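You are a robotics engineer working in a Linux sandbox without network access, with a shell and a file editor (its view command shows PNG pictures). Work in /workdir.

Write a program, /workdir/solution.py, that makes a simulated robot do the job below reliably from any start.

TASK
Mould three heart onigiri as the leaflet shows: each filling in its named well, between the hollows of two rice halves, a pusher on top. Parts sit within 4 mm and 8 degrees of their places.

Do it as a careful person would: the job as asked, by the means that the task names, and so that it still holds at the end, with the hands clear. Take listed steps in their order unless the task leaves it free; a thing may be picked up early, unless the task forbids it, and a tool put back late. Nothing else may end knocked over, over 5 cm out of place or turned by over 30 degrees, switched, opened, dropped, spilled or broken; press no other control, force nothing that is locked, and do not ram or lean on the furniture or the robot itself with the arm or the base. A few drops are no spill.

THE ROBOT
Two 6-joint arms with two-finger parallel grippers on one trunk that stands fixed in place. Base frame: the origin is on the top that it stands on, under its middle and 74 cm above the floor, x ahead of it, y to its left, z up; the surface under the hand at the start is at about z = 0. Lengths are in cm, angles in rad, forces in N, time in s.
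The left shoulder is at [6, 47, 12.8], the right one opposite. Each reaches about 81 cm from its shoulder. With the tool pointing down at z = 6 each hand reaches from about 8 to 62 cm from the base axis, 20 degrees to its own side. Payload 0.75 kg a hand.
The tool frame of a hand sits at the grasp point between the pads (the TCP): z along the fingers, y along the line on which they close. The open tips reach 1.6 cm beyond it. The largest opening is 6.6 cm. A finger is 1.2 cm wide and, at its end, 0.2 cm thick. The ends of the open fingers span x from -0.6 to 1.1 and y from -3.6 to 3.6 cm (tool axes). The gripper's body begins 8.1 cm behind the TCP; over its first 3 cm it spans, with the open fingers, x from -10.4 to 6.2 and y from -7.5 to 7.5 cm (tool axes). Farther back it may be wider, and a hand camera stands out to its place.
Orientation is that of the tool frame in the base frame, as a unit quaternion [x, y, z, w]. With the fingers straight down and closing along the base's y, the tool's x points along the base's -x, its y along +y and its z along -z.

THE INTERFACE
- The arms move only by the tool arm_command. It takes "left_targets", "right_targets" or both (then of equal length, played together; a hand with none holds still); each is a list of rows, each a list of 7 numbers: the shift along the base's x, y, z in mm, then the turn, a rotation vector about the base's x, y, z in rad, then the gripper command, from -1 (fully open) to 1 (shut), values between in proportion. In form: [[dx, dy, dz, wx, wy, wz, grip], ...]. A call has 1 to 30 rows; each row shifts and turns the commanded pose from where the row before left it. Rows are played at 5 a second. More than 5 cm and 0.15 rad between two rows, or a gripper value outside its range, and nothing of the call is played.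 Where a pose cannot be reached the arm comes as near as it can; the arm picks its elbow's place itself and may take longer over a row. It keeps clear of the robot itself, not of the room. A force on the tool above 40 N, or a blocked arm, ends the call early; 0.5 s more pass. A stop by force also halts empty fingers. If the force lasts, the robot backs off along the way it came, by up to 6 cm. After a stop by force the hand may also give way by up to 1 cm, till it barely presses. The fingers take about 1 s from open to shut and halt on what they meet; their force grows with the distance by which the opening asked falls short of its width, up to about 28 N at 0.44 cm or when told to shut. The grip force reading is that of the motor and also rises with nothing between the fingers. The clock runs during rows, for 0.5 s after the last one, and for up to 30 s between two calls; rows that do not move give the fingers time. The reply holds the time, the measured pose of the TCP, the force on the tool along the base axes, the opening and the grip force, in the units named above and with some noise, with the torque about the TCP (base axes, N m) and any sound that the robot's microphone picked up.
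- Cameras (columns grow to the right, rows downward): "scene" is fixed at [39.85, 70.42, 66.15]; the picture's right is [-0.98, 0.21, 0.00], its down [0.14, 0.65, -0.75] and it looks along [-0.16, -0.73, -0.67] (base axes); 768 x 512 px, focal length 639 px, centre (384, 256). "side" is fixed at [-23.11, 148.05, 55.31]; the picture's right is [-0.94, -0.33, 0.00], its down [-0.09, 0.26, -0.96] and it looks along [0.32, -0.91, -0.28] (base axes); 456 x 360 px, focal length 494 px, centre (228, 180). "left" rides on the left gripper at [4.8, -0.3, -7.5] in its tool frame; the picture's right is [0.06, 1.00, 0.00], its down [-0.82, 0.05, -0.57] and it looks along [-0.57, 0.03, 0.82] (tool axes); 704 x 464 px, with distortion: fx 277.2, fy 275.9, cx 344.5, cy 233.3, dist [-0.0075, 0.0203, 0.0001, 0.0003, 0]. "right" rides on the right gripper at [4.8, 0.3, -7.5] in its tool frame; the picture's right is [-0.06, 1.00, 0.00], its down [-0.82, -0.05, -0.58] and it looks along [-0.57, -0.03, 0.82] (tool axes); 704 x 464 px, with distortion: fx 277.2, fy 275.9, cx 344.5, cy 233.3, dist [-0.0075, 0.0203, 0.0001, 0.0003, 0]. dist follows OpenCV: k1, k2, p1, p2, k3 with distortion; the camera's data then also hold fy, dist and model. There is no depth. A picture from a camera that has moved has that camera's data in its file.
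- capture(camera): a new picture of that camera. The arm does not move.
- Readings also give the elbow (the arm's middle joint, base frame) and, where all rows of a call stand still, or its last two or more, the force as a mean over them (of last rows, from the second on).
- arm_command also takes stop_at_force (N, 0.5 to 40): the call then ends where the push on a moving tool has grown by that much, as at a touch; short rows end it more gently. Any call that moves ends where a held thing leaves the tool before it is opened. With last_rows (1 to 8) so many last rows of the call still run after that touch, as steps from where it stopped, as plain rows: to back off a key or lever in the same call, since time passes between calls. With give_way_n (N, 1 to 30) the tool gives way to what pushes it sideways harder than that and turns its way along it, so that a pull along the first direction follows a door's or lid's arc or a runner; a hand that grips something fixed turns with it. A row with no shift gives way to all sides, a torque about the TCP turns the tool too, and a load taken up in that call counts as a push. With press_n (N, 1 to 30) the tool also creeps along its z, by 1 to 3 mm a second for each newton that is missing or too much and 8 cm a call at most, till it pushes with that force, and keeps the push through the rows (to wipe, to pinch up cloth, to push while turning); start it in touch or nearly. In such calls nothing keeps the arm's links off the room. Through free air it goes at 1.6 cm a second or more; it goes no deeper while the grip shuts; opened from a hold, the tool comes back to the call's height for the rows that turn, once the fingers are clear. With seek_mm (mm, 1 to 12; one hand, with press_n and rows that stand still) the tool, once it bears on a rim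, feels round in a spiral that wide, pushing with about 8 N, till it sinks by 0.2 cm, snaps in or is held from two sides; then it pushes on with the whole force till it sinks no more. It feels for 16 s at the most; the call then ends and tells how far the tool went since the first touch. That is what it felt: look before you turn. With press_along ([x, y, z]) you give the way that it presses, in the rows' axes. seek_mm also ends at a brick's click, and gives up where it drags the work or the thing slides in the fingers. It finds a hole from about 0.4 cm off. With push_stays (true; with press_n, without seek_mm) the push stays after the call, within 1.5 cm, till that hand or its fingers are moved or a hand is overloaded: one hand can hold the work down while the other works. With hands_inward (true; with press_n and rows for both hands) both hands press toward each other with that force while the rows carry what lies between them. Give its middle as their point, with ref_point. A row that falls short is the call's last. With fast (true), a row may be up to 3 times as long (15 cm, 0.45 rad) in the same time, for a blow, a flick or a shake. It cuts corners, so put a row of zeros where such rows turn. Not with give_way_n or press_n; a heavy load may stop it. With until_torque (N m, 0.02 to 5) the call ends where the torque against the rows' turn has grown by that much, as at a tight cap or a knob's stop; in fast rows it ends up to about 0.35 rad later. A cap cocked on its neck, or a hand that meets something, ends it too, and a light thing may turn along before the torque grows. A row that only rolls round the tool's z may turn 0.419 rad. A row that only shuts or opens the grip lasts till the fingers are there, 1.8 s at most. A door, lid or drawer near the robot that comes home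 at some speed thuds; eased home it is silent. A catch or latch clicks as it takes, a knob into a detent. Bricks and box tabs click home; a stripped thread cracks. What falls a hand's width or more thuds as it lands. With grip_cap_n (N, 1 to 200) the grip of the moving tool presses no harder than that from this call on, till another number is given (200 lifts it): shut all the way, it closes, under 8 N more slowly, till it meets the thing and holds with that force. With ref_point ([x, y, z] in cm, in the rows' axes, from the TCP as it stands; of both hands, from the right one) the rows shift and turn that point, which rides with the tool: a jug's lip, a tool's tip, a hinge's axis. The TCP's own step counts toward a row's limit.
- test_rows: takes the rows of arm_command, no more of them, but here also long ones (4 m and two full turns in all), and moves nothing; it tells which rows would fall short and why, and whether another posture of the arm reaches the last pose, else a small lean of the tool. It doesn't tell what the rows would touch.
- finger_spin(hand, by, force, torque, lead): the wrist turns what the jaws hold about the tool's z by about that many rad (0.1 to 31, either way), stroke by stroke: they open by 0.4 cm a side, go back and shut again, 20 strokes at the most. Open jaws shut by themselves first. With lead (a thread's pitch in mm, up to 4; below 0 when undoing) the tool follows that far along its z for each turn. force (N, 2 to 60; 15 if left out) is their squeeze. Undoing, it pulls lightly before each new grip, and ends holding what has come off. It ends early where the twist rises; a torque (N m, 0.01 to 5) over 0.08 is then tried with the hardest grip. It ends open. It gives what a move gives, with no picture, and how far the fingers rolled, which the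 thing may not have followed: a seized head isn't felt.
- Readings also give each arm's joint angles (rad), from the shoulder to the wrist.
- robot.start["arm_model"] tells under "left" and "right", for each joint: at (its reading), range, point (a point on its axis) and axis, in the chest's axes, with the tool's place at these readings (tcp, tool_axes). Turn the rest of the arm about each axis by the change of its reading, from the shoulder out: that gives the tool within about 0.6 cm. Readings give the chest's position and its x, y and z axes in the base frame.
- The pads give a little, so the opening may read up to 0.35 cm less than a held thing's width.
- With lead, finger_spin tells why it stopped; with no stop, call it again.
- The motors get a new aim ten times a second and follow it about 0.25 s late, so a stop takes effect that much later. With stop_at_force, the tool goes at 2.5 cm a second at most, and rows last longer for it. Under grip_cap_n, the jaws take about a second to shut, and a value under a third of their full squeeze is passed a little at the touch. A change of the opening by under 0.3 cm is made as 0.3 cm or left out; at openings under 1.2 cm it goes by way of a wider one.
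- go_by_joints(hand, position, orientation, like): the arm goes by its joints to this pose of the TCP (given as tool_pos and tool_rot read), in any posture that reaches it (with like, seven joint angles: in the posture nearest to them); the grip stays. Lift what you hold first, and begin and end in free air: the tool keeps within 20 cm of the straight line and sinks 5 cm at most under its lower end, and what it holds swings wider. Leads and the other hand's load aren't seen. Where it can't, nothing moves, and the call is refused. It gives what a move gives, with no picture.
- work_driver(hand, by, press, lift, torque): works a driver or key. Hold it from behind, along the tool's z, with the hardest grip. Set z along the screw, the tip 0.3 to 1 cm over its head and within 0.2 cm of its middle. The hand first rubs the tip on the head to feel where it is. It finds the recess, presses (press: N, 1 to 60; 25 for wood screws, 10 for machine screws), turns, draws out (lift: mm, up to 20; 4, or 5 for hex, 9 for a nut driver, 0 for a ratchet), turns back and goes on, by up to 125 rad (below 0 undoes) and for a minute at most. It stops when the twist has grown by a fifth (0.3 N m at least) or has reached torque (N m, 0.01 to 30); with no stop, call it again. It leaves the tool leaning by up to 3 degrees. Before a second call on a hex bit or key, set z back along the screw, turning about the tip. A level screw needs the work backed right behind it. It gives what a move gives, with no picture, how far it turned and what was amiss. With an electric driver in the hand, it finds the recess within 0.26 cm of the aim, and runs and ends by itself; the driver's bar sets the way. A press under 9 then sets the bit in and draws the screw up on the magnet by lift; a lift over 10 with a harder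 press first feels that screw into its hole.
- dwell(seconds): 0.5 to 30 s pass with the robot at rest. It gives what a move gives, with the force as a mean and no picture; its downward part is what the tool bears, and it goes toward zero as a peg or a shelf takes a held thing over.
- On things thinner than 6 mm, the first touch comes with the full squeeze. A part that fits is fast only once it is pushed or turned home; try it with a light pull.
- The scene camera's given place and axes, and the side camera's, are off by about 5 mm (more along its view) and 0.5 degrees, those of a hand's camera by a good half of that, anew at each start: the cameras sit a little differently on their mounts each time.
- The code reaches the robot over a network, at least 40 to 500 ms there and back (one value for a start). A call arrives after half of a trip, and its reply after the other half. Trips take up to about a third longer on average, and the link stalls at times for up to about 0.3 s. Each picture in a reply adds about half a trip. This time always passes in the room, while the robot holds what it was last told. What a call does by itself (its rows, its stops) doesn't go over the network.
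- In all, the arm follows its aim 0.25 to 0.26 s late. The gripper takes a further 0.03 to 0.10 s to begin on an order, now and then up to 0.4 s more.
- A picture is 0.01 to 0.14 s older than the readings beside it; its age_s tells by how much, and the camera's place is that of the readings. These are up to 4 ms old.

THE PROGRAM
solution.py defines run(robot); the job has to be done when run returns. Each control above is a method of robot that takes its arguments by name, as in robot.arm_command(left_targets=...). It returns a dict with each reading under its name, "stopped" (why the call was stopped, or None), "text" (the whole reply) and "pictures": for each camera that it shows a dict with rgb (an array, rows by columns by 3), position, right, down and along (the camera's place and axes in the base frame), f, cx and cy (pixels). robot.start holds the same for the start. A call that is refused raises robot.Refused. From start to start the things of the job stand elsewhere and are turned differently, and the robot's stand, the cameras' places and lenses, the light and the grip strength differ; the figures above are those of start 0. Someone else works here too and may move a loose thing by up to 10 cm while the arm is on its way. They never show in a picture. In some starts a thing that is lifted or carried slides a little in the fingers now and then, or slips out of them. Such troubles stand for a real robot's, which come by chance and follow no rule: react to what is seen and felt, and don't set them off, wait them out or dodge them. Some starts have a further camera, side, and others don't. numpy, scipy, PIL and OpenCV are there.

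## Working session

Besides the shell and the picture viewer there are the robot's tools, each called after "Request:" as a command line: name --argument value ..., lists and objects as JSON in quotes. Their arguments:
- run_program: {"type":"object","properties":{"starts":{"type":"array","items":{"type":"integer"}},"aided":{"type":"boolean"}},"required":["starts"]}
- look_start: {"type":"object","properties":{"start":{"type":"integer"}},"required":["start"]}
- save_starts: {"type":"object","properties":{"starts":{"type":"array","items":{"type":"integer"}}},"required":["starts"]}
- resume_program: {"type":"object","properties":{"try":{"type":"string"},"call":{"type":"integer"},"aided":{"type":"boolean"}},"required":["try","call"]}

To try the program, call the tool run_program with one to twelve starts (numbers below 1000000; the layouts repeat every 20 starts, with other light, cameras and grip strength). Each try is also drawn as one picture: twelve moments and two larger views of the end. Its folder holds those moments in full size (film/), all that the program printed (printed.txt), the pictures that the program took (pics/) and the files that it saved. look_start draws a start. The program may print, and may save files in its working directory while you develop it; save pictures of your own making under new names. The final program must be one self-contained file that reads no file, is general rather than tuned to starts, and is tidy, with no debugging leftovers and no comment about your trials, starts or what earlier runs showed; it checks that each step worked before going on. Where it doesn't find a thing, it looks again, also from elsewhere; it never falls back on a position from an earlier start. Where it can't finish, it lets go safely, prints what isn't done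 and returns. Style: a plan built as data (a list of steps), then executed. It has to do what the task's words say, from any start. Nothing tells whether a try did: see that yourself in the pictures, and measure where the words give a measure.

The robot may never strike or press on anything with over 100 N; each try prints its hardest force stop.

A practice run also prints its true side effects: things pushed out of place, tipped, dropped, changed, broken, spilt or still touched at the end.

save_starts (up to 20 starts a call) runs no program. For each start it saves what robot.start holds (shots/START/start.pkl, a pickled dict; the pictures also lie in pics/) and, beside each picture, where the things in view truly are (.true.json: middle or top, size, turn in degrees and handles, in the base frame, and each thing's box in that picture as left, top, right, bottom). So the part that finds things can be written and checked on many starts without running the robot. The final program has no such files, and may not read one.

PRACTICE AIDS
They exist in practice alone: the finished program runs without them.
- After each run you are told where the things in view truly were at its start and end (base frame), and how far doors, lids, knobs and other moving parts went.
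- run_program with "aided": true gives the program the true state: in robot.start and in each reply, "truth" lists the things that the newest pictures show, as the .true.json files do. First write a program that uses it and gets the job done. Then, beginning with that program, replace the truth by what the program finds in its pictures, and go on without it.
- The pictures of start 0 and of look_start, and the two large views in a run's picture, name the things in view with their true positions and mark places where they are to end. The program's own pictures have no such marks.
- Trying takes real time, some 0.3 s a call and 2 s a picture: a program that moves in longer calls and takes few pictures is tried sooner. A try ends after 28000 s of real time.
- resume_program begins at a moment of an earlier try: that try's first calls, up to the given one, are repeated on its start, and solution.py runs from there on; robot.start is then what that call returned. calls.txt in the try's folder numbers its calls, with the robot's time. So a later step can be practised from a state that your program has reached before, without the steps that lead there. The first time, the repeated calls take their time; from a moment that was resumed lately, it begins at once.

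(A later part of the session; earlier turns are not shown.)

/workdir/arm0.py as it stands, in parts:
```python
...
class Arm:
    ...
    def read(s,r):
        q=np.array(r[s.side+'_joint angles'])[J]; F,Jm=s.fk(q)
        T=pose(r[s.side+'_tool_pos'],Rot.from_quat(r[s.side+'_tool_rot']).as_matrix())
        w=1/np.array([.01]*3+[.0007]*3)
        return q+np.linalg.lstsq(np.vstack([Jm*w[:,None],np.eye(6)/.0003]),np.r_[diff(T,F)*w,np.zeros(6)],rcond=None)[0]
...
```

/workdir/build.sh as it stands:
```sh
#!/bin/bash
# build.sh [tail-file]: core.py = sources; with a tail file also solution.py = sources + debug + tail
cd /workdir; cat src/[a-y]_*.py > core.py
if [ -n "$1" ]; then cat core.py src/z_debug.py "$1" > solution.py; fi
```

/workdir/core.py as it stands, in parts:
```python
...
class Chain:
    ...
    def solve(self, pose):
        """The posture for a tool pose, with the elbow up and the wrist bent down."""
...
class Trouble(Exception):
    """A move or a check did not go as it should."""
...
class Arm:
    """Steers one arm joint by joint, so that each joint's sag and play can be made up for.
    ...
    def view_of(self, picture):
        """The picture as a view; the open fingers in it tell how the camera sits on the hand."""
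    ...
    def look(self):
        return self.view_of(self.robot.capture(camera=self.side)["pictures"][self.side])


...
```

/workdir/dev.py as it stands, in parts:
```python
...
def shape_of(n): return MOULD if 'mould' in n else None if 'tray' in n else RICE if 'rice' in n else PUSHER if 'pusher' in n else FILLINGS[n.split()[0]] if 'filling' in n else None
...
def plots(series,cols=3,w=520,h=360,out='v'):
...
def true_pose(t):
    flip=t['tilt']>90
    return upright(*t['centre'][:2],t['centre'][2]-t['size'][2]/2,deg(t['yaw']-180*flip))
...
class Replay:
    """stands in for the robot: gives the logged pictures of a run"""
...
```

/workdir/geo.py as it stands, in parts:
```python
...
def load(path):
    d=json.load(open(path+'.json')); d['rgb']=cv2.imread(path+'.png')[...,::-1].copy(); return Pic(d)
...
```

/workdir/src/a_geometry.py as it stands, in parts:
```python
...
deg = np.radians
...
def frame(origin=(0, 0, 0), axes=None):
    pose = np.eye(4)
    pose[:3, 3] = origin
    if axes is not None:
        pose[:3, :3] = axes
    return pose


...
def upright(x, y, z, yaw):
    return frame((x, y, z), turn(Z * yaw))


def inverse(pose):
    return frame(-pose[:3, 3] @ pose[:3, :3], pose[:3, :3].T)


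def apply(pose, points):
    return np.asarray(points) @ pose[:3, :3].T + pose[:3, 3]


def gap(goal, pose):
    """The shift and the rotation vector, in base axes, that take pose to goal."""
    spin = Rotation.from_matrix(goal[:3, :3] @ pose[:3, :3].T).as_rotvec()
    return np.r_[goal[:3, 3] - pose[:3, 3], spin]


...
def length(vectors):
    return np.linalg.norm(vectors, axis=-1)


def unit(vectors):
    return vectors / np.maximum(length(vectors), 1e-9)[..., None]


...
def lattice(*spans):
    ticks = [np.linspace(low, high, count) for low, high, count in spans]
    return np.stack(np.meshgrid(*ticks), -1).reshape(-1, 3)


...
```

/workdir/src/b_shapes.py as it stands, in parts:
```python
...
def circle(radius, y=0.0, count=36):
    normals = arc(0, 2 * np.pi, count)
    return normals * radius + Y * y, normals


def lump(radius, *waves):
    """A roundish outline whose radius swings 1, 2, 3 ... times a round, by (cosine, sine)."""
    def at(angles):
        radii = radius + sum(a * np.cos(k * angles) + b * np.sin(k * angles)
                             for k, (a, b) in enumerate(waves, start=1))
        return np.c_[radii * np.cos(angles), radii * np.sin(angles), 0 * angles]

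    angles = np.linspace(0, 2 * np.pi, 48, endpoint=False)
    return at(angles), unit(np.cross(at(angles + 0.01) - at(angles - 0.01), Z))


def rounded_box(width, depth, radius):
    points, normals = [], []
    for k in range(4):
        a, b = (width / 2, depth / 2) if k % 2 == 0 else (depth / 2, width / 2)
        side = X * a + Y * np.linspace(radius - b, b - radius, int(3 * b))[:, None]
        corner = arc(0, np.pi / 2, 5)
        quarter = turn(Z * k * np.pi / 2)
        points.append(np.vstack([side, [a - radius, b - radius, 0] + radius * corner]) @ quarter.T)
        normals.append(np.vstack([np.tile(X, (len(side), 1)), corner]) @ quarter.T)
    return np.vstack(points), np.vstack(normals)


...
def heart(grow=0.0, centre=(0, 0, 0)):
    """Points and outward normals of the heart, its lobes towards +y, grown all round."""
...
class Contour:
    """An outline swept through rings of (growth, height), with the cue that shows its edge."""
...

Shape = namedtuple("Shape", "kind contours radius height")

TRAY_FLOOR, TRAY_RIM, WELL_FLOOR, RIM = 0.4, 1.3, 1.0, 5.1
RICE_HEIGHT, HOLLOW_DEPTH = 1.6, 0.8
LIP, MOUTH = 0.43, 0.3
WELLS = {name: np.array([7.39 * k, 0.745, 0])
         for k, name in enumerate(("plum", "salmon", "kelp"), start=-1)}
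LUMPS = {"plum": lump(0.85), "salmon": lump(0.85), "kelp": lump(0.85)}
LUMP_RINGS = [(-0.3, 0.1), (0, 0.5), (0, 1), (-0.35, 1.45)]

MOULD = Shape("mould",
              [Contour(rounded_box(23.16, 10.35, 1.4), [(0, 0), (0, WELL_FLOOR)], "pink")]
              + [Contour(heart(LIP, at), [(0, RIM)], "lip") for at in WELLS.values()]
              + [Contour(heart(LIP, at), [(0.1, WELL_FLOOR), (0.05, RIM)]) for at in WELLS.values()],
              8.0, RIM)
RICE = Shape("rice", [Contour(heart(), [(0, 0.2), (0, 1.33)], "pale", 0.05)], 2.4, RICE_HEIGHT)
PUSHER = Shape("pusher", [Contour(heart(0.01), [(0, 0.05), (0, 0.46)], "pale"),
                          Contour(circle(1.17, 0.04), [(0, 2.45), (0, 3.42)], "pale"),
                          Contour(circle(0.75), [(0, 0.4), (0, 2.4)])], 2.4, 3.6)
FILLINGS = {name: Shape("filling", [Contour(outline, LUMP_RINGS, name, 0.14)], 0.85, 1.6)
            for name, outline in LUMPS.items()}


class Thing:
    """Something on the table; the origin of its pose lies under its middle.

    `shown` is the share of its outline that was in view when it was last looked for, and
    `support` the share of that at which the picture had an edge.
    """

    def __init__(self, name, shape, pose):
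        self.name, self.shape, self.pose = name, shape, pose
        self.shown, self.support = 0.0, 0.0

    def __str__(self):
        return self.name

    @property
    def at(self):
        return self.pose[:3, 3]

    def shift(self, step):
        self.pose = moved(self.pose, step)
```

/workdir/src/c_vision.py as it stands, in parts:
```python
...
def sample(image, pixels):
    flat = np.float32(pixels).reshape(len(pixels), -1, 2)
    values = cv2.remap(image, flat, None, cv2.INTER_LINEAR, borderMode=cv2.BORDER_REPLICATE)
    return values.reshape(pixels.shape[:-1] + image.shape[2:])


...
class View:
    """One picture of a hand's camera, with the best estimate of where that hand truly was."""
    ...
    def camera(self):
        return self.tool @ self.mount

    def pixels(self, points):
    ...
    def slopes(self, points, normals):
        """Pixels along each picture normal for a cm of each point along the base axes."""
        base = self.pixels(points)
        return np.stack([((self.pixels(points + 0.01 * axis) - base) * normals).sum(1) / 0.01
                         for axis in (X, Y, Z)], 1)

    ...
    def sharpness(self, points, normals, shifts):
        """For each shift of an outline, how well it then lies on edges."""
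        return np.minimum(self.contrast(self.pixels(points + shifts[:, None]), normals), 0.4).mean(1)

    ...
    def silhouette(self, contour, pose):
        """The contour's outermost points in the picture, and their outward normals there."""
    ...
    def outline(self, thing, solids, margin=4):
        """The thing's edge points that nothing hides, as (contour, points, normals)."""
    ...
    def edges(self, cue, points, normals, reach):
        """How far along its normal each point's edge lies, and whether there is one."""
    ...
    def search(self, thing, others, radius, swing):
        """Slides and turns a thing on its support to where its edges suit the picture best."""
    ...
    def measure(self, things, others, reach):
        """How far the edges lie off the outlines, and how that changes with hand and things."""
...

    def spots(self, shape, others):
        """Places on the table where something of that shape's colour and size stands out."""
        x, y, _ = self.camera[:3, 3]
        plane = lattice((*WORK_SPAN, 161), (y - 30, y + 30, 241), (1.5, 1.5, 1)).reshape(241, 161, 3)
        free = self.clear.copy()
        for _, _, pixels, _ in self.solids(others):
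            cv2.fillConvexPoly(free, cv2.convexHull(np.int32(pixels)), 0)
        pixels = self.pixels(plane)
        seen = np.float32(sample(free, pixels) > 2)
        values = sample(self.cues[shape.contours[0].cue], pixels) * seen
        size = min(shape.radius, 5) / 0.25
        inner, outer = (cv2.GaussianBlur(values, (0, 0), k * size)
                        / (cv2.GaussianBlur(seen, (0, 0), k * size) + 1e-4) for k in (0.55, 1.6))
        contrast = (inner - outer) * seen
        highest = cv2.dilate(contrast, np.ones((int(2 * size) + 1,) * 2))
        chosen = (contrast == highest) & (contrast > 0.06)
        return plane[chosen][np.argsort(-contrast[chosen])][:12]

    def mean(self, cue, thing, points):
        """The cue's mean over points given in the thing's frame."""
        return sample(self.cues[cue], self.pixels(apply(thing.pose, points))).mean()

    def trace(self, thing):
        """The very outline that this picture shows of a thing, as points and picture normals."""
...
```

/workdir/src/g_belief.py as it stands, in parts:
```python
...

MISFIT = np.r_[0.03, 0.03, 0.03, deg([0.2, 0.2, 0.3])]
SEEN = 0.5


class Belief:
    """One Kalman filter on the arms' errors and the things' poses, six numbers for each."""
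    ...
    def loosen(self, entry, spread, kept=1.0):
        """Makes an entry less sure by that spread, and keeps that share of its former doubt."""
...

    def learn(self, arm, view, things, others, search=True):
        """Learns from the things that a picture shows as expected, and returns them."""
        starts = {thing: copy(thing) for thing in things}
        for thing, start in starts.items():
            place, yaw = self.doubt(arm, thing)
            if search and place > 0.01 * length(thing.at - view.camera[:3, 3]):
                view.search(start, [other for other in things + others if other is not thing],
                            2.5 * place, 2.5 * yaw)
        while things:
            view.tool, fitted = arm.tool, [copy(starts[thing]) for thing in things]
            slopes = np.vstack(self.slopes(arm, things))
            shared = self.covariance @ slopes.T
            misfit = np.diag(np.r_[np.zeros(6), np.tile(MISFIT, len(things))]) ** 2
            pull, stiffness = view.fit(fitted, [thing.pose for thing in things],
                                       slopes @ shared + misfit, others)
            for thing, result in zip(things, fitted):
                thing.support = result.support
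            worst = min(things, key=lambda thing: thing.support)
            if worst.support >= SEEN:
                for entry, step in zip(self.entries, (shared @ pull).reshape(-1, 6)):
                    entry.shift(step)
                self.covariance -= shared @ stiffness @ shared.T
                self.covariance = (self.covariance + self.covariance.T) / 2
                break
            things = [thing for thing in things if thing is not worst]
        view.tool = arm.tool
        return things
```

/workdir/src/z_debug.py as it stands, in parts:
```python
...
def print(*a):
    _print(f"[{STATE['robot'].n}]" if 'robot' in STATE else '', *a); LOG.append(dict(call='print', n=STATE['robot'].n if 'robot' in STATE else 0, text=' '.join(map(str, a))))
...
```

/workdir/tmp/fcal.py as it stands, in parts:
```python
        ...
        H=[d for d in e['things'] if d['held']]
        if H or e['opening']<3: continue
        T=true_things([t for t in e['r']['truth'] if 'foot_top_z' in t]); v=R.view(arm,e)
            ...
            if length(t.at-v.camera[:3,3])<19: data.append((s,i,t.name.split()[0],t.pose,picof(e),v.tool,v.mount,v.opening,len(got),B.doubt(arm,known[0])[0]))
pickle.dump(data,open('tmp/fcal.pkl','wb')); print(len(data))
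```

View /workdir/tmp/v.png

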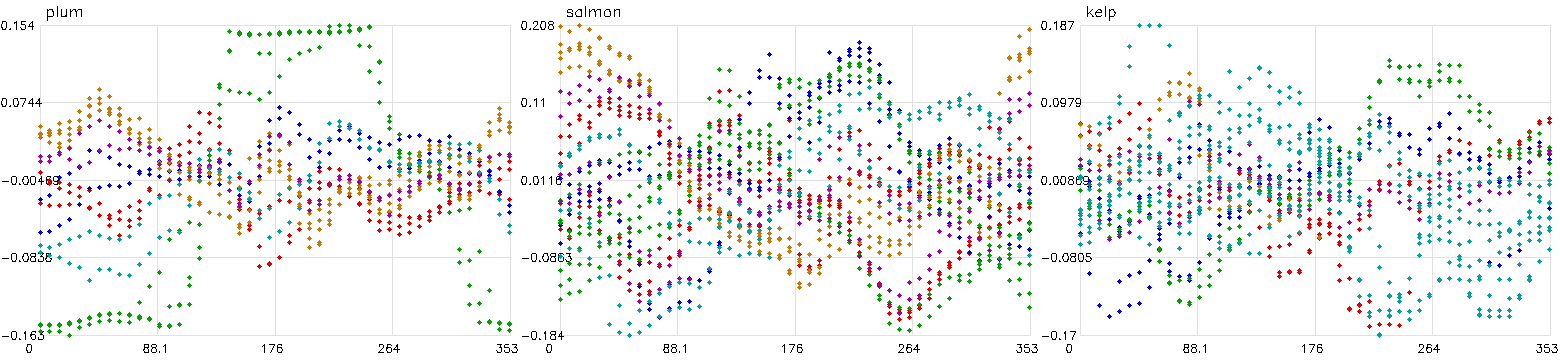

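```bash
cd /workdir; sed -i "s/        if H or e\['opening'\]<3: continue/        if H: continue/" tmp/fcal.py; python3 tmp/fcal.py | tail -1
cat > tmp/fcal2.py <<'E'
from dev import *
from scipy.optimize import least_squares
data=pickle.load(open('tmp/fcal.pkl','rb')); ser=[]
def mk(p,name):
    rings=[(p[11],0.15),(p[12],0.5),(0,0.9),(p[13],1.25),(p[14],1.5)]
    return Contour(lump(p[0],*p[1:11].reshape(-1,2)),rings,name,.1)
for name in FILLINGS:
    V=[]
    for s,i,n,pose,pic,tool,mount,op,ng,dbt in data:
        if n!=name or length(pose[:3,3]-(tool@mount)[:3,3])>19 or (s==16 and i>82): continue
        sd=np.array([.04,.04] if ng>=2 else [.12,.12])
        loc=apply(inverse(tool)@pose,Z*.8)
        if op<2.2 and length(loc)<3:
            print('   held y %.2f'%loc[1],end=''); tool=tool@frame(Y*loc[1]); sd[1]=.015
        V.append((s,View(pic,tool,mount,op),pose,sd))
    p=np.r_[.85,np.zeros(10),-.25,0,-.12,-.4]; p0=p.copy(); off=np.zeros((len(V),2))
    ax=lambda v:np.array([unit(np.cross(v.tool[:3,1],Z)),unit(v.tool[:3,1]*[1,1,0])])
    for it,reach in enumerate((9,6,4,4)):
        rows=[];rs=[];own=[];ang=[]
        for k,(s,v,pose,sd) in enumerate(V):
            pose=frame(off[k]@ax(v))@pose; P,N=v.silhouette(mk(p,name),pose); ok=sample(v.clear,v.pixels(P))>5
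            m,f=v.edges(name,P,N,reach); ok&=f; sl=v.slopes(P,N); kk=length(sl)
            row=np.zeros((48,15+2*len(V)))
            for j in range(15):
                q=p.copy(); q[j]+=.02; row[:,j]=((v.pixels(v.silhouette(mk(q,name),pose)[0])-v.pixels(P))*N).sum(1)/kk/.02
            row[:,15+2*k:17+2*k]=sl@ax(v).T/kk[:,None]
            rows.append(row[ok]); rs.append((m/kk)[ok]); own+=[s]*ok.sum(); ang+=list(np.arange(48)[ok]*7.5)
        A=np.vstack(rows); r=np.concatenate(rs); sd=np.r_[np.ones(11),[.1]*4,np.concatenate([x[3] for x in V])]; cur=np.r_[p-p0,off.ravel()]; d=np.zeros(len(sd))
        for _ in range(4):
            w=1/(1+((r-A@d)/.06)**2)/.1**2; d=np.linalg.solve((A.T*w)@A+np.diag(1/sd**2),(A.T*w)@r-cur/sd**2)
        p=p+d[:15]; off+=d[15:].reshape(-1,2); r=r-A@d
    print('\n',name,len(V),'rms %.3f'%r.std(),p.round(2).tolist(),'off rms',off.std(0))
    own=np.array(own); ser.append((name,[(np.array(ang)[own==s],r[own==s]) for s in set(own)]))
plots(ser,3)
E
time python3 tmp/fcal2.py
```

```text
123
   held y -0.06   held y -0.06   held y 0.14   held y 0.08   held y 0.06   held y 0.04   held y 0.05
 plum 27 rms 0.024 [0.78, -0.09, -0.07, -0.0, -0.1, 0.05, -0.05, -0.01, -0.02, 0.01, -0.02, -0.25, 0.08, -0.12, -0.4] off rms [0.07 0.05]
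   held y 0.06   held y 0.05   held y 0.13   held y 0.04   held y 0.02
 salmon 42 rms 0.048 [0.91, 0.06, 0.08, -0.02, 0.07, -0.03, 0.0, 0.01, -0.05, -0.01, 0.0, -0.17, -0.05, -0.09, -0.4] off rms [0.07 0.06]
   held y 0.10   held y 0.02   held y -0.01   held y 0.10   held y -0.02
 kelp 43 rms 0.037 [0.84, 0.02, -0.08, 0.0, 0.01, 0.03, -0.01, 0.01, 0.03, -0.01, 0.01, -0.27, -0.06, -0.18, -0.4] off rms [0.04 0.04]
real	0m8.880s
user	0m9.324s
sys	0m0.953s
```

```bash
cd /workdir; sed -i 's/    rings=\[(p\[11\],0.15).*/    rings=[(-0.23,0.15),(0,0.5),(0,0.9),(-0.13,1.25),(-0.4,1.5)]/; s/p\[1:11\]/p[1:9]/' tmp/fcal2.py; python3 tmp/fcal2.py | grep rms
```

```text
 plum 27 rms 0.031 [0.82, -0.12, -0.08, 0.01, -0.1, 0.06, -0.05, -0.01, -0.02, 0.0, 0.0, -0.25, 0.0, -0.12, -0.4] off rms [0.07 0.04]
 salmon 42 rms 0.058 [0.92, 0.07, 0.11, -0.04, 0.08, -0.02, 0.02, 0.01, -0.06, 0.0, 0.0, -0.25, 0.0, -0.12, -0.4] off rms [0.07 0.06]
 kelp 43 rms 0.038 [0.83, 0.02, -0.11, 0.01, 0.01, 0.03, -0.02, 0.01, 0.03, 0.0, 0.0, -0.25, 0.0, -0.12, -0.4] off rms [0.05 0.04]
```

```bash
cd /workdir; python3 - <<'E'
b=open('src/b_shapes.py').read()
i=b.index('LUMPS = '); j=b.index('MOULD = ')
b=b[:i]+'''LUMPS = {"plum": lump(0.81, (-0.1, -0.07), (0.0, -0.1), (0.06, -0.05), (-0.01, -0.02)),
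         "salmon": lump(0.91, (0.06, 0.09), (-0.03, 0.07), (-0.03, 0.01), (0.01, -0.05)),
         "kelp": lump(0.83, (0.02, -0.09), (0.0, 0.01), (0.03, -0.02), (0.01, 0.03))}
LUMP_RINGS = [(-0.23, 0.15), (0, 0.5), (0, 0.9), (-0.13, 1.25), (-0.4, 1.5)]

'''+b[j:]
b=b.replace('name, 0.14)','name, 0.07)')
open('src/b_shapes.py','w').write(b)
E
./build.sh; cat > tmp/fyaw.py <<'E'
from dev import *
data=pickle.load(open('tmp/fcal.pkl','rb'))
for name in FILLINGS:
    print(name)
    for s,i,n,pose,pic,tool,mount,op,ng,dbt in data:
        if n!=name or length(pose[:3,3]-(tool@mount)[:3,3])>13 or op<3: continue
        v=View(pic,tool,mount,op); res=[]
        for yaw in range(0,360,10):
            t=Thing(n,FILLINGS[n],pose@upright(0,0,0,deg(yaw)))
            rows,m,_=v.measure([t],[],7); A=np.c_[rows[:,6:8],np.ones(len(m))]
            if len(m)<10: break
            x=np.linalg.lstsq(A,m,rcond=None)[0]; res.append((np.mean(np.minimum(abs(m-A@x),2)),yaw,x[:2]))
        if not res: continue
        b=min(res,key=lambda r:r[0]); print('  (%d:%d n%d yaw%d %.2f/%.2f d%.2f)'%(s,i,len(m),(b[1]+180)%360-180,b[0],res[0][0],length(b[2]-res[0][2])),end='')
    print()
E
python3 tmp/fyaw.py
```

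```text
plum
  (0:47 n48 yaw0 0.33/0.33 d0.00)  (0:48 n48 yaw0 0.30/0.30 d0.00)  (1:54 n48 yaw0 0.27/0.27 d0.00)  (2:48 n48 yaw0 0.21/0.21 d0.00)  (2:49 n48 yaw0 0.23/0.23 d0.00)  (2:50 n48 yaw0 0.23/0.23 d0.00)  (4:53 n48 yaw0 0.32/0.32 d0.00)  (4:54 n48 yaw0 0.29/0.29 d0.00)  (4:67 n48 yaw0 0.31/0.31 d0.00)  (8:57 n48 yaw0 0.27/0.27 d0.00)  (16:51 n48 yaw0 0.30/0.30 d0.00)
salmon
  (0:47 n48 yaw0 0.30/0.30 d0.00)  (0:48 n48 yaw0 0.29/0.29 d0.00)  (0:61 n48 yaw90 0.56/0.69 d0.14)  (0:62 n46 yaw-70 0.50/0.67 d0.11)  (1:65 n48 yaw-20 0.30/0.56 d0.05)  (1:66 n48 yaw-20 0.36/0.64 d0.05)  (2:48 n48 yaw0 0.29/0.29 d0.00)  (2:49 n48 yaw0 0.29/0.29 d0.00)  (2:50 n48 yaw0 0.30/0.30 d0.00)  (2:62 n48 yaw-70 0.45/0.79 d0.13)  (2:63 n48 yaw-70 0.40/0.70 d0.12)  (8:69 n48 yaw-70 0.52/0.78 d0.14)  (8:70 n48 yaw-70 0.40/0.60 d0.11)  (16:51 n48 yaw0 0.29/0.29 d0.00)  (16:64 n41 yaw-60 0.44/0.55 d0.08)
kelp
  (0:74 n48 yaw10 0.23/0.26 d0.02)  (1:54 n9 yaw0 0.65/0.65 d0.00)  (1:77 n48 yaw0 0.21/0.21 d0.00)  (1:78 n48 yaw0 0.25/0.25 d0.00)  (2:74 n48 yaw10 0.19/0.25 d0.01)  (2:75 n48 yaw10 0.24/0.26 d0.01)  (4:53 n9 yaw70 0.14/0.53 d0.25)  (8:82 n48 yaw0 0.17/0.17 d0.00)  (16:77 n48 yaw0 0.24/0.24 d0.00)  (16:87 n48 yaw-160 0.42/0.61 d0.17)  (16:98 n48 yaw-10 0.44/0.46 d0.01)  (16:108 n48 yaw-10 0.31/0.45 d0.01)  (16:113 n48 yaw170 0.34/0.44 d0.18)
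```

```bash
cd /workdir; python3 - <<'E'
s=open('tmp/fcal2.py').read()
s=s.replace('''    return Contour(lump(p[0],*p[1:9].reshape(-1,2)),rings,name,.1)''','''    c=Contour(lump(p[0],*p[1:9].reshape(-1,2)),rings,name,.1); a=np.arange(48)*np.pi/24
    w=p[9]+sum(p[8+2*k]*np.cos(k*a)+p[9+2*k]*np.sin(k*a) for k in range(1,NW+1))
    c.rings=c.rings+(c.rings[:,:,2:]-.8)*w[:,None]*c.normals
    return c''').replace("p=np.r_[.85,np.zeros(10),-.25,0,-.12,-.4]","p=np.r_[.85,np.zeros(17)]").replace('15+','18+').replace('17+2','20+2').replace('range(15)','range(18)').replace('d[:15]','d[:18]').replace('d[15:]','d[18:]').replace('np.ones(11),[.1]*4','np.ones(9),[.15]*9').replace('ser=[]','ser=[]; import sys; NW=int(sys.argv[1])')
open('tmp/fcal3.py','w').write(s)
E
for n in 1 2 4; do python3 tmp/fcal3.py $n | grep rms; done
```

```text
 plum 27 rms 0.030 [0.8, -0.1, -0.07, -0.01, -0.1, 0.06, -0.05, -0.01, -0.02, -0.09, 0.1, 0.01, 0.0, 0.0, 0.0, 0.0, 0.0, 0.0] off rms [0.07 0.05]
 salmon 42 rms 0.033 [0.83, 0.04, 0.01, 0.02, 0.04, -0.02, 0.01, 0.01, -0.04, 0.17, 0.11, 0.3, 0.0, 0.0, 0.0, 0.0, 0.0, 0.0] off rms [0.07 0.06]
 kelp 43 rms 0.037 [0.81, 0.02, -0.07, 0.03, 0.02, 0.03, -0.02, 0.0, 0.03, 0.01, -0.05, 0.16, 0.0, 0.0, 0.0, 0.0, 0.0, 0.0] off rms [0.04 0.04]
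 plum 27 rms 0.022 [0.81, -0.14, -0.08, 0.01, -0.09, 0.04, -0.05, -0.02, -0.02, -0.01, 0.01, -0.0, 0.2, 0.06, 0.0, 0.0, 0.0, 0.0] off rms [0.07 0.05]
 salmon 42 rms 0.032 [0.84, 0.02, 0.02, 0.02, 0.02, -0.01, 0.01, 0.01, -0.04, 0.16, 0.13, 0.29, 0.04, 0.07, 0.0, 0.0, 0.0, 0.0] off rms [0.07 0.06]
 kelp 43 rms 0.030 [0.78, 0.01, -0.01, 0.04, 0.0, 0.01, -0.05, -0.0, 0.03, 0.02, 0.03, 0.31, 0.25, -0.08, 0.0, 0.0, 0.0, 0.0] off rms [0.04 0.04]
 plum 27 rms 0.020 [0.81, -0.12, -0.08, 0.02, -0.08, 0.05, -0.06, -0.01, -0.02, -0.05, -0.03, 0.01, 0.14, 0.07, -0.08, -0.1, 0.04, -0.08] off rms [0.07 0.05]
 salmon 42 rms 0.025 [0.84, 0.0, -0.01, 0.03, -0.0, 0.0, 0.02, -0.0, -0.03, 0.19, 0.17, 0.24, -0.02, 0.1, -0.09, -0.07, 0.01, 0.07] off rms [0.06 0.06]
 kelp 43 rms 0.025 [0.8, 0.03, -0.05, 0.0, -0.01, 0.0, -0.03, 0.02, 0.03, 0.05, 0.02, 0.13, 0.13, -0.12, -0.03, 0.15, 0.01, 0.06] off rms [0.04 0.04]
```

```bash
cd /workdir; python3 - <<'E'
b=open('src/b_shapes.py').read()
i=b.index('def lump('); j=b.index('def rounded_box')
b=b[:i]+b[j:]
i=b.index('LUMPS = '); j=b.index('MOULD = ')
b=b[:i]+'\n'+b[j:]
i=b.index('FILLINGS = '); j=b.index('class Thing')
b=b[:i]+'''FILLINGS = {
    "plum": lump("plum", [0.8, -0.1, -0.07, -0.01, -0.1, 0.06, -0.05, 0, -0.02], [-0.09, 0.1, 0]),
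    "salmon": lump("salmon", [0.83, 0.04, 0, 0.02, 0.04, -0.02, 0, 0, -0.04], [0.17, 0.11, 0.3]),
    "kelp": lump("kelp", [0.81, 0.02, -0.07, 0.03, 0.02, 0.03, -0.02, 0, 0.03], [0, -0.05, 0.16])}


'''+b[j:]
b=b.replace('''Shape = namedtuple("Shape", "kind contours radius height")

''','''Shape = namedtuple("Shape", "kind contours radius height")


def lump(cue, radius, flare):
    """A filling; its radius, and how that grows with height, are Fourier series of the angle."""
    angles = np.linspace(0, 2 * np.pi, 48, endpoint=False)
    waves = np.array([wave(k * angles) for k in range(5) for wave in (np.cos, np.sin)])
    waves = np.delete(waves, 1, axis=0).T
    points = (waves @ radius)[:, None] * np.c_[waves[:, 1:3], 0 * angles]
    normals = unit(np.cross(np.roll(points, -1, axis=0) - np.roll(points, 1, axis=0), Z))
    rings = [(grow + (z - 0.8) * (waves[:, :3] @ flare)[:, None], z)
             for grow, z in [(-0.23, 0.15), (0, 0.5), (0, 0.9), (-0.13, 1.25), (-0.4, 1.5)]]
    return Shape("filling", [Contour((points, normals), rings, cue, 0.06)], 0.85, 1.6)


''')
open('src/b_shapes.py','w').write(b)
E
./build.sh; python3 tmp/fyaw.py
```

```text
plum
  (0:47 n48 yaw0 0.35/0.35 d0.00)  (0:48 n48 yaw0 0.30/0.30 d0.00)  (1:54 n48 yaw0 0.27/0.27 d0.00)  (2:48 n48 yaw0 0.24/0.24 d0.00)  (2:49 n48 yaw0 0.27/0.27 d0.00)  (2:50 n48 yaw0 0.27/0.27 d0.00)  (4:53 n48 yaw0 0.33/0.33 d0.00)  (4:54 n48 yaw0 0.29/0.29 d0.00)  (4:67 n48 yaw0 0.30/0.30 d0.00)  (8:57 n48 yaw0 0.28/0.28 d0.00)  (16:51 n48 yaw0 0.31/0.31 d0.00)
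salmon
  (0:47 n48 yaw0 0.39/0.39 d0.00)  (0:48 n48 yaw0 0.39/0.39 d0.00)  (0:61 n48 yaw10 0.33/0.36 d0.02)  (0:62 n48 yaw10 0.34/0.35 d0.02)  (1:65 n48 yaw-10 0.47/0.56 d0.01)  (1:66 n48 yaw-10 0.54/0.64 d0.02)  (2:48 n48 yaw0 0.38/0.38 d0.00)  (2:49 n48 yaw0 0.40/0.40 d0.00)  (2:50 n48 yaw0 0.40/0.40 d0.00)  (2:62 n48 yaw0 0.34/0.34 d0.00)  (2:63 n48 yaw0 0.27/0.27 d0.00)  (8:69 n48 yaw10 0.35/0.35 d0.02)  (8:70 n48 yaw0 0.34/0.34 d0.00)  (16:51 n48 yaw0 0.39/0.39 d0.00)  (16:64 n48 yaw0 0.35/0.35 d0.00)
kelp
  (0:74 n48 yaw10 0.25/0.26 d0.01)  (1:54 n9 yaw0 1.00/1.00 d0.00)  (1:77 n48 yaw0 0.17/0.17 d0.00)  (1:78 n48 yaw0 0.23/0.23 d0.00)  (2:74 n48 yaw10 0.21/0.25 d0.01)  (2:75 n48 yaw0 0.25/0.25 d0.00)  (4:53 n9 yaw-120 0.15/0.79 d0.13)  (8:82 n48 yaw0 0.19/0.19 d0.00)  (16:77 n48 yaw0 0.22/0.22 d0.00)  (16:87 n48 yaw-170 0.43/0.56 d0.15)  (16:98 n48 yaw-180 0.40/0.47 d0.16)  (16:108 n48 yaw-10 0.43/0.59 d0.01)  (16:113 n48 yaw-10 0.47/0.57 d0.01)
```

```bash
cd /workdir; python3 - <<'E'
c=open('src/c_vision.py').read()
c=c.replace('''    def spots(self''','''    def orient(self, thing):
        """Turns a roundish thing to where its slight bulges suit the picture best."""
        def misfit(pose):
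            rows, misses, _ = self.measure([Thing(thing.name, thing.shape, pose)], [], 7)
            rows = np.c_[rows[:, 6:8], np.ones(len(rows))]
            misses = misses - rows @ np.linalg.lstsq(rows, misses, rcond=None)[0]
            return (np.minimum(abs(misses), 2).sum() + 2) / (len(misses) + 1)

        thing.pose = min((thing.pose @ upright(0, 0, 0, deg(yaw)) for yaw in range(0, 360, 10)),
                         key=misfit)

    def spots(self''')
open('src/c_vision.py','w').write(c)
g=open('src/g_belief.py').read()
g=g.replace('MISFIT = np.r_[0.03, 0.03, 0.03,','MISFIT = np.r_[0.03, 0.03, 0.05,').replace('SEEN = 0.5\n','')
g=g.replace('def learn(self, arm, view, things, others, search=True):','def learn(self, arm, view, things, others, needed):').replace('if search and place >','if place >').replace('>= SEEN','>= needed')
g=g.replace('2.5 * place, 2.5 * yaw)','min(2.5 * place, 3), min(2.5 * yaw, 0.3))')
open('src/g_belief.py','w').write(g)
E
cat > src/h_job.py <<'E'


# ---------------------------------------------------------------- the job

Step = namedtuple("Step", "part well side seat")
Grasp = namedtuple("Grasp", "part pinch pose spin")

UPPER_SEAT = WELL_FLOOR + RICE_HEIGHT
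PLAN = ([Step("lower half", well, "left", WELL_FLOOR) for well in WELLS]
        + [Step(well, well, "right", UPPER_SEAT - HOLLOW_DEPTH) for well in WELLS]
        + [Step("upper half", well, "left", UPPER_SEAT) for well in WELLS]
        + [Step("pusher", well, "right", UPPER_SEAT + RICE_HEIGHT) for well in WELLS])

SOUGHT = {"left": [RICE], "right": [PUSHER, *FILLINGS.values()]}
STATIONS = [(32, 4), (34, 20), (34, 36), (24, 28), (42, 28), (34, 48), (24, 10), (42, 10), (32, -6)]
NEWLY_FOUND = np.array([1.5, 1.5, 0.1, 0, 0, 0.2])
NUDGED = np.array([0.15, 0.15, 0, 0, 0, 0.04])
SLIDES = lattice((-0.8, 0.8, 41), (0, 0, 1), (-0.4, 1.0, 36))
SEEN, SURELY_SEEN, SIGHT_RANGE, ATTEMPTS = 0.5, 0.65, 45, 6


def name_of(view, thing):
    """Tells the halves apart by the shade of the hollow, and the fillings by their colour."""
    if thing.shape is RICE:
        hollow = view.mean("pale", thing, circle(0.7)[0] + Z * RICE_HEIGHT)
        around = view.mean("pale", thing, heart(-0.6)[0] + Z * RICE_HEIGHT)
        return "lower half" if hollow < 0.88 * around else "upper half"
    if thing.shape.kind == "filling":
        return max(FILLINGS, key=lambda name: view.mean(name, thing, circle(0.4)[0] + Z))
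    return thing.shape.kind


class Hold:
    """A part between the fingers: where it came from, and how it lies in the tool frame."""

    def __init__(self, arm, view, part):
        self.arm, self.part, self.width, self.origin = arm, part, arm.opening, part.pose
        points, self.normals = view.trace(part)
        self.points = apply(inverse(view.tool), points)
        self.pose = inverse(view.tool) @ part.pose

    def tool_for(self, pose):
        return pose @ inverse(self.pose)

    def check(self, view):
        """Makes sure that the part is still held, and follows it where it has slid."""
        if abs(self.arm.opening - self.width) > 0.5:
            raise Trouble(f"the {self.part} has slipped out")
        points, axes = apply(view.tool, self.points), view.tool[:3, :3]
        scores = view.sharpness(points, self.normals, SLIDES @ axes.T) - 0.05 * length(SLIDES)
        self.scores = scores
        if scores.max() > scores[length(SLIDES) < 0.05].max() + 0.06:
            self.points = self.points + SLIDES[scores.argmax()]
            self.pose = frame(SLIDES[scores.argmax()]) @ self.pose
        self.part.pose = view.tool @ self.pose


class Job:
    def __init__(self, robot, plan):
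        self.robot, self.steps, self.belief = robot, list(plan), Belief()
        self.arms = {side: Arm(robot, side, self.belief) for side in SOUGHT}
        self.mould, self.loose, self.seated, self.hold = None, [], {}, None

    def obstacles(self, *but):
        things = list(self.loose)
        if self.mould:
            things += [self.mould] + [Thing(part.name, part.shape, self.mould.pose @ part.pose)
                                      for part in self.seated.values()]
        return [thing for thing in things if thing not in but]

    def forget(self, thing):
        self.belief.forget(thing)
        if thing is self.mould:
            self.mould = None
        else:
            self.loose.remove(thing)

    def learn(self, arm, view):
        """Learns from the known things that should be in view; returns those that are missing."""
        held = [self.hold.part] if self.hold else []
        solids, expected = view.solids(self.obstacles() + held), []
        for thing in self.obstacles():
            if thing is self.mould or thing in self.loose and thing.shape in SOUGHT[arm.side]:
                view.outline(thing, solids)
                near = length(thing.at - view.camera[:3, 3]) < SIGHT_RANGE
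                if near and thing.shown > (0.12 if thing is self.mould else 0.3):
                    expected.append(thing)
        found = self.belief.learn(arm, view, expected, self.obstacles(*expected) + held, SEEN)
        return [thing for thing in expected if thing not in found]

    def sight(self, arm, wanted):
        """Takes a picture to correct what is known, and makes sure that a thing is still there."""
        view = arm.look()
        if self.hold:
            self.hold.check(view)
        if wanted in self.learn(arm, view):
            self.forget(wanted)
            raise Trouble(f"the {wanted} is not where it was")
        return view

    def discover(self, arm, view, shape):
        """Adds the things of that shape which the picture shows and which are not yet known."""
        floor, radius = (0, 6) if shape is MOULD else (TRAY_FLOOR, 0.6 * shape.radius)
        for x, y, _ in view.spots(shape, self.obstacles()):
            thing = Thing(shape.kind, shape, upright(x, y, floor, 0))
            view.search(thing, self.obstacles(), radius, np.pi)
            view.outline(thing, view.solids(self.obstacles()))
            thing.name = name_of(view, thing)
            if (thing.shown < 0.7 or length(thing.at - view.camera[:3, 3]) > SIGHT_RANGE
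                    or FILLINGS.get(thing.name, shape) is not shape):
                continue
            self.belief.loosen(thing, NEWLY_FOUND * [1, 1, floor > 0, 1, 1, 1])
            if not self.belief.learn(arm, view, [thing], self.obstacles(), SURELY_SEEN):
                self.belief.forget(thing)
            elif shape is MOULD:
                self.mould = thing
                return
            else:
                thing.name = name_of(view, thing)
                self.loose.append(thing)

    def take_stock(self, arm, view):
        for thing in self.learn(arm, view):
            if thing.shown > 0.6:
                self.forget(thing)
        if not self.mould:
            self.discover(arm, view, MOULD)
        for shape in SOUGHT[arm.side] if self.mould else ():
            self.discover(arm, view, shape)
E
./build.sh; cat > tmp/disc.py <<'E'
from dev import *
import sys
for name in sys.argv[1:]:
    R=Replay(name); J=Job(R,PLAN)
    for arm in J.arms.values(): arm.view_of(R.start['pictures'][arm.side])
    st=[(i,e) for i,e in enumerate(R.caps) if 'station' in e['where']]
    for side in ('left','right'):
        arm=J.arms[side]
        for i,e in [x for x in st if x[1]['side']==side][:3]:
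            t0=time.time(); v=R.view(arm,e); J.take_stock(arm,v); T=[t for t in e['r']['truth'] if 'foot_top_z' in t and shape_of(t['name'])]
            out=''
            for t in J.obstacles():
                if t is not J.mould and t.shape not in SOUGHT[side]: continue
                u=min(T,key=lambda u:length(np.array(u['centre'][:2])-t.at[:2])); g=gap(t.pose,true_pose(u))
                ok=shape_of(u['name']) is t.shape and (t.shape is not RICE or (u['tilt']>90)==(t.name=='upper half')) and length(g[:2])<2
                out+=' %s%s(%.1f %d s%.2f'%(t.name[:2],'' if ok else '!!!',length(g[:3]),np.degrees(g[5]),t.support)
                if t.shape is RICE: out+=' h%.2f'%(v.mean("pale", t, circle(0.7)[0] + Z * RICE_HEIGHT)/v.mean("pale", t, heart(-0.6)[0] + Z * RICE_HEIGHT))
                out+=')'
            print(name[4:],side[0],i,'%.1fs'%(time.time()-t0),out)
E
python3 tmp/disc.py 006_start{0,1,2,4,8,16}
```

```text
start0 l 0 3.0s 
start0 l 1 2.3s 
start0 l 2 2.9s 
start0 r 42 5.2s  pl(1.0 1 s1.00) sa(0.9 -13 s1.00) ke(1.3 12 s1.00) mo!!!(1.1 -3 s0.81)
start0 r 43 3.9s  pl(0.8 2 s1.00) sa(0.8 -9 s1.00) ke(0.8 13 s1.00) mo(0.8 0 s0.81)
start0 r 44 5.0s  pl(0.8 1 s1.00) sa(0.8 -8 s1.00) ke(0.8 10 s1.00) pl!!!(6.5 132 s0.88) mo(0.8 0 s0.89)
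start1 l 0 2.9s  up(0.4 0 s0.97 h0.97) up(0.7 0 s0.95 h1.01) up(0.5 0 s0.98 h1.00) lo(0.5 0 s0.98 h0.77) lo(0.5 0 s1.00 h0.75) lo(0.6 0 s0.97 h0.68) up!!!(4.1 50 s0.76 h0.93) lo!!!(7.2 48 s0.66 h0.87) mo(0.5 0 s0.87)
start1 l 1 1.9s  up(0.3 0 s1.00 h1.45) up(0.4 0 s1.00 h1.48) up(0.3 0 s1.00 h1.47) lo(0.3 0 s0.98 h1.19) lo(0.4 0 s1.00 h1.12) lo(0.4 0 s1.00 h1.07) up!!!(3.8 50 s0.76 h1.11) lo!!!(7.2 48 s0.66 h0.76) up!!!(19.2 83 s0.70 h1.43) up!!!(14.7 -82 s0.65 h1.40) mo(0.4 0 s0.87)
start1 l 2 2.4s  up(0.2 0 s1.00 h1.08) up(0.2 0 s1.00 h1.11) up(0.2 0 s1.00 h1.10) lo(0.3 0 s1.00 h0.83) lo(0.3 0 s1.00 h0.83) lo(0.3 0 s1.00 h0.75) up!!!(3.7 50 s0.76 h0.64) lo!!!(7.2 47 s0.88 h0.77) up!!!(19.1 83 s0.58 h1.01) up!!!(14.8 -81 s0.61 h1.12) up!!!(19.2 80 s0.86 h1.03) mo(0.4 0 s0.87)
start1 r 49 5.8s  pl(0.6 137 s0.90) sa(0.5 -4 s1.00) ke(0.5 -2 s1.00) mo(0.5 0 s0.61)
start1 r 50 4.1s  pl(0.5 133 s0.96) sa(0.4 -3 s1.00) ke(0.4 -2 s1.00) sa!!!(7.8 -42 s0.75) mo(0.4 0 s0.61)
start1 r 51 4.0s  pl(0.5 132 s1.00) sa(0.5 -3 s1.00) ke(0.4 -4 s1.00) sa!!!(7.8 -38 s0.73) pl!!!(5.7 -144 s0.73) mo(0.5 0 s0.61)
start2 l 0 3.5s 
start2 l 1 1.7s 
start2 l 2 2.2s 
start2 r 43 3.9s  pl(0.8 5 s1.00) sa(0.7 -8 s1.00) sa!!!(8.4 34 s0.73) ke(0.9 9 s1.00) mo(0.2 -2 s0.87)
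start2 r 44 3.2s  pl(0.6 3 s1.00) sa(0.5 -5 s1.00) sa!!!(8.1 38 s0.62) ke(0.6 9 s1.00) mo(0.5 0 s0.87)
start2 r 45 2.6s  pl(0.6 1 s1.00) sa(0.5 -4 s1.00) ke(0.6 7 s1.00) pl!!!(6.7 128 s0.90) mo(0.5 0 s0.91)
start4 l 0 2.4s  up(1.0 -2 s0.97 h0.95) up(1.3 -1 s0.97 h0.97) up(1.2 -2 s1.00 h0.96) lo(0.6 -3 s0.98 h0.76) lo(0.7 -2 s1.00 h0.70) lo(1.0 -2 s1.00 h0.62) mo(0.8 -2 s0.87)
start4 l 1 0.8s  up(0.8 0 s1.00 h1.42) up(0.7 0 s1.00 h1.43) up(0.8 0 s1.00 h1.41) lo(0.7 0 s0.98 h1.13) lo(0.7 0 s1.00 h1.11) lo(0.6 0 s1.00 h1.00) mo(0.7 0 s0.87)
start4 l 2 1.0s  up(0.8 0 s1.00 h1.36) up(0.7 0 s1.00 h1.38) up(0.8 0 s1.00 h1.37) lo(0.7 0 s0.98 h1.09) lo(0.7 0 s0.98 h1.04) lo(0.7 0 s1.00 h0.96) up!!!(20.4 93 s0.68 h1.38) mo(0.7 0 s0.87)
start4 r 48 4.7s  pl(0.6 138 s0.92) sa(0.2 -8 s1.00) ke(0.5 58 s1.00) mo(0.4 -1 s0.50)
start4 r 49 4.1s  pl(0.5 135 s1.00) sa(0.3 -6 s1.00) ke(0.4 58 s1.00) mo(0.4 0 s0.50)
start4 r 50 5.9s  pl(0.3 134 s1.00) sa(0.2 -5 s1.00) ke(0.2 59 s1.00) pl!!!(7.0 -131 s0.69) mo(0.3 0 s0.97)
start8 l 0 2.7s  up(1.0 1 s0.97 h1.01) up(0.9 2 s1.00 h1.02) up(1.0 2 s0.97 h1.03) lo(0.7 1 s0.98 h0.81) lo(0.6 2 s1.00 h0.76) lo(0.7 2 s0.95 h0.70) up!!!(10.2 46 s0.76 h0.90) mo(0.2 1 s0.73)
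start8 l 1 1.1s  up(0.4 0 s1.00 h1.06) up(0.4 1 s1.00 h1.08) up(0.5 1 s1.00 h1.09) lo(0.3 0 s0.97 h0.84) lo(0.3 1 s0.98 h0.83) lo(0.4 0 s0.98 h0.78) up!!!(10.3 45 s0.76 h0.97) up!!!(19.6 98 s0.67 h1.04) up!!!(14.4 -78 s0.70 h1.02) mo(0.1 0 s0.73)
start8 l 2 1.3s  up(0.3 0 s1.00 h1.07) up(0.2 1 s1.00 h1.08) up(0.3 0 s1.00 h1.09) lo(0.2 0 s0.98 h0.82) lo(0.2 0 s1.00 h0.80) lo(0.3 0 s1.00 h0.73) up!!!(10.2 45 s0.76 h0.89) up!!!(19.6 97 s0.52 h1.03) up!!!(14.4 -77 s0.55 h1.10) up!!!(19.7 92 s0.72 h1.04) mo(0.1 0 s0.73)
start8 r 52 5.8s  pl(0.5 134 s0.92) sa(0.2 -7 s1.00) ke(0.2 11 s1.00) mo(0.1 0 s0.74)
start8 r 53 5.4s  pl(0.3 131 s0.92) sa(0.2 -5 s1.00) ke(0.2 11 s1.00) mo(0.1 0 s0.74)
start8 r 54 3.9s  pl(0.3 129 s1.00) sa(0.2 -5 s1.00) ke(0.2 8 s1.00) mo(0.2 0 s0.74)
start16 l 0 1.9s 
start16 l 1 1.4s 
start16 l 2 2.4s 
start16 r 46 4.7s  pl(0.4 2 s1.00) sa(0.4 -11 s1.00) ke(0.5 16 s1.00) mo(0.3 0 s0.85)
start16 r 47 3.7s  pl(0.3 0 s1.00) sa(0.3 -9 s1.00) ke(0.3 15 s1.00) pl!!!(6.3 128 s0.79) mo(0.3 0 s0.85)
start16 r 48 4.1s  pl(0.2 0 s1.00) sa(0.2 -9 s1.00) ke(0.3 12 s1.00) pl!!!(6.3 130 s0.58) mo(0.2 0 s0.84)/workdir/core.py:132: RuntimeWarning: invalid value encountered in arccos
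  lobe = arc(FLANK, np.pi - np.arccos(LOBE[0] / big) - 0.1, 18)
```

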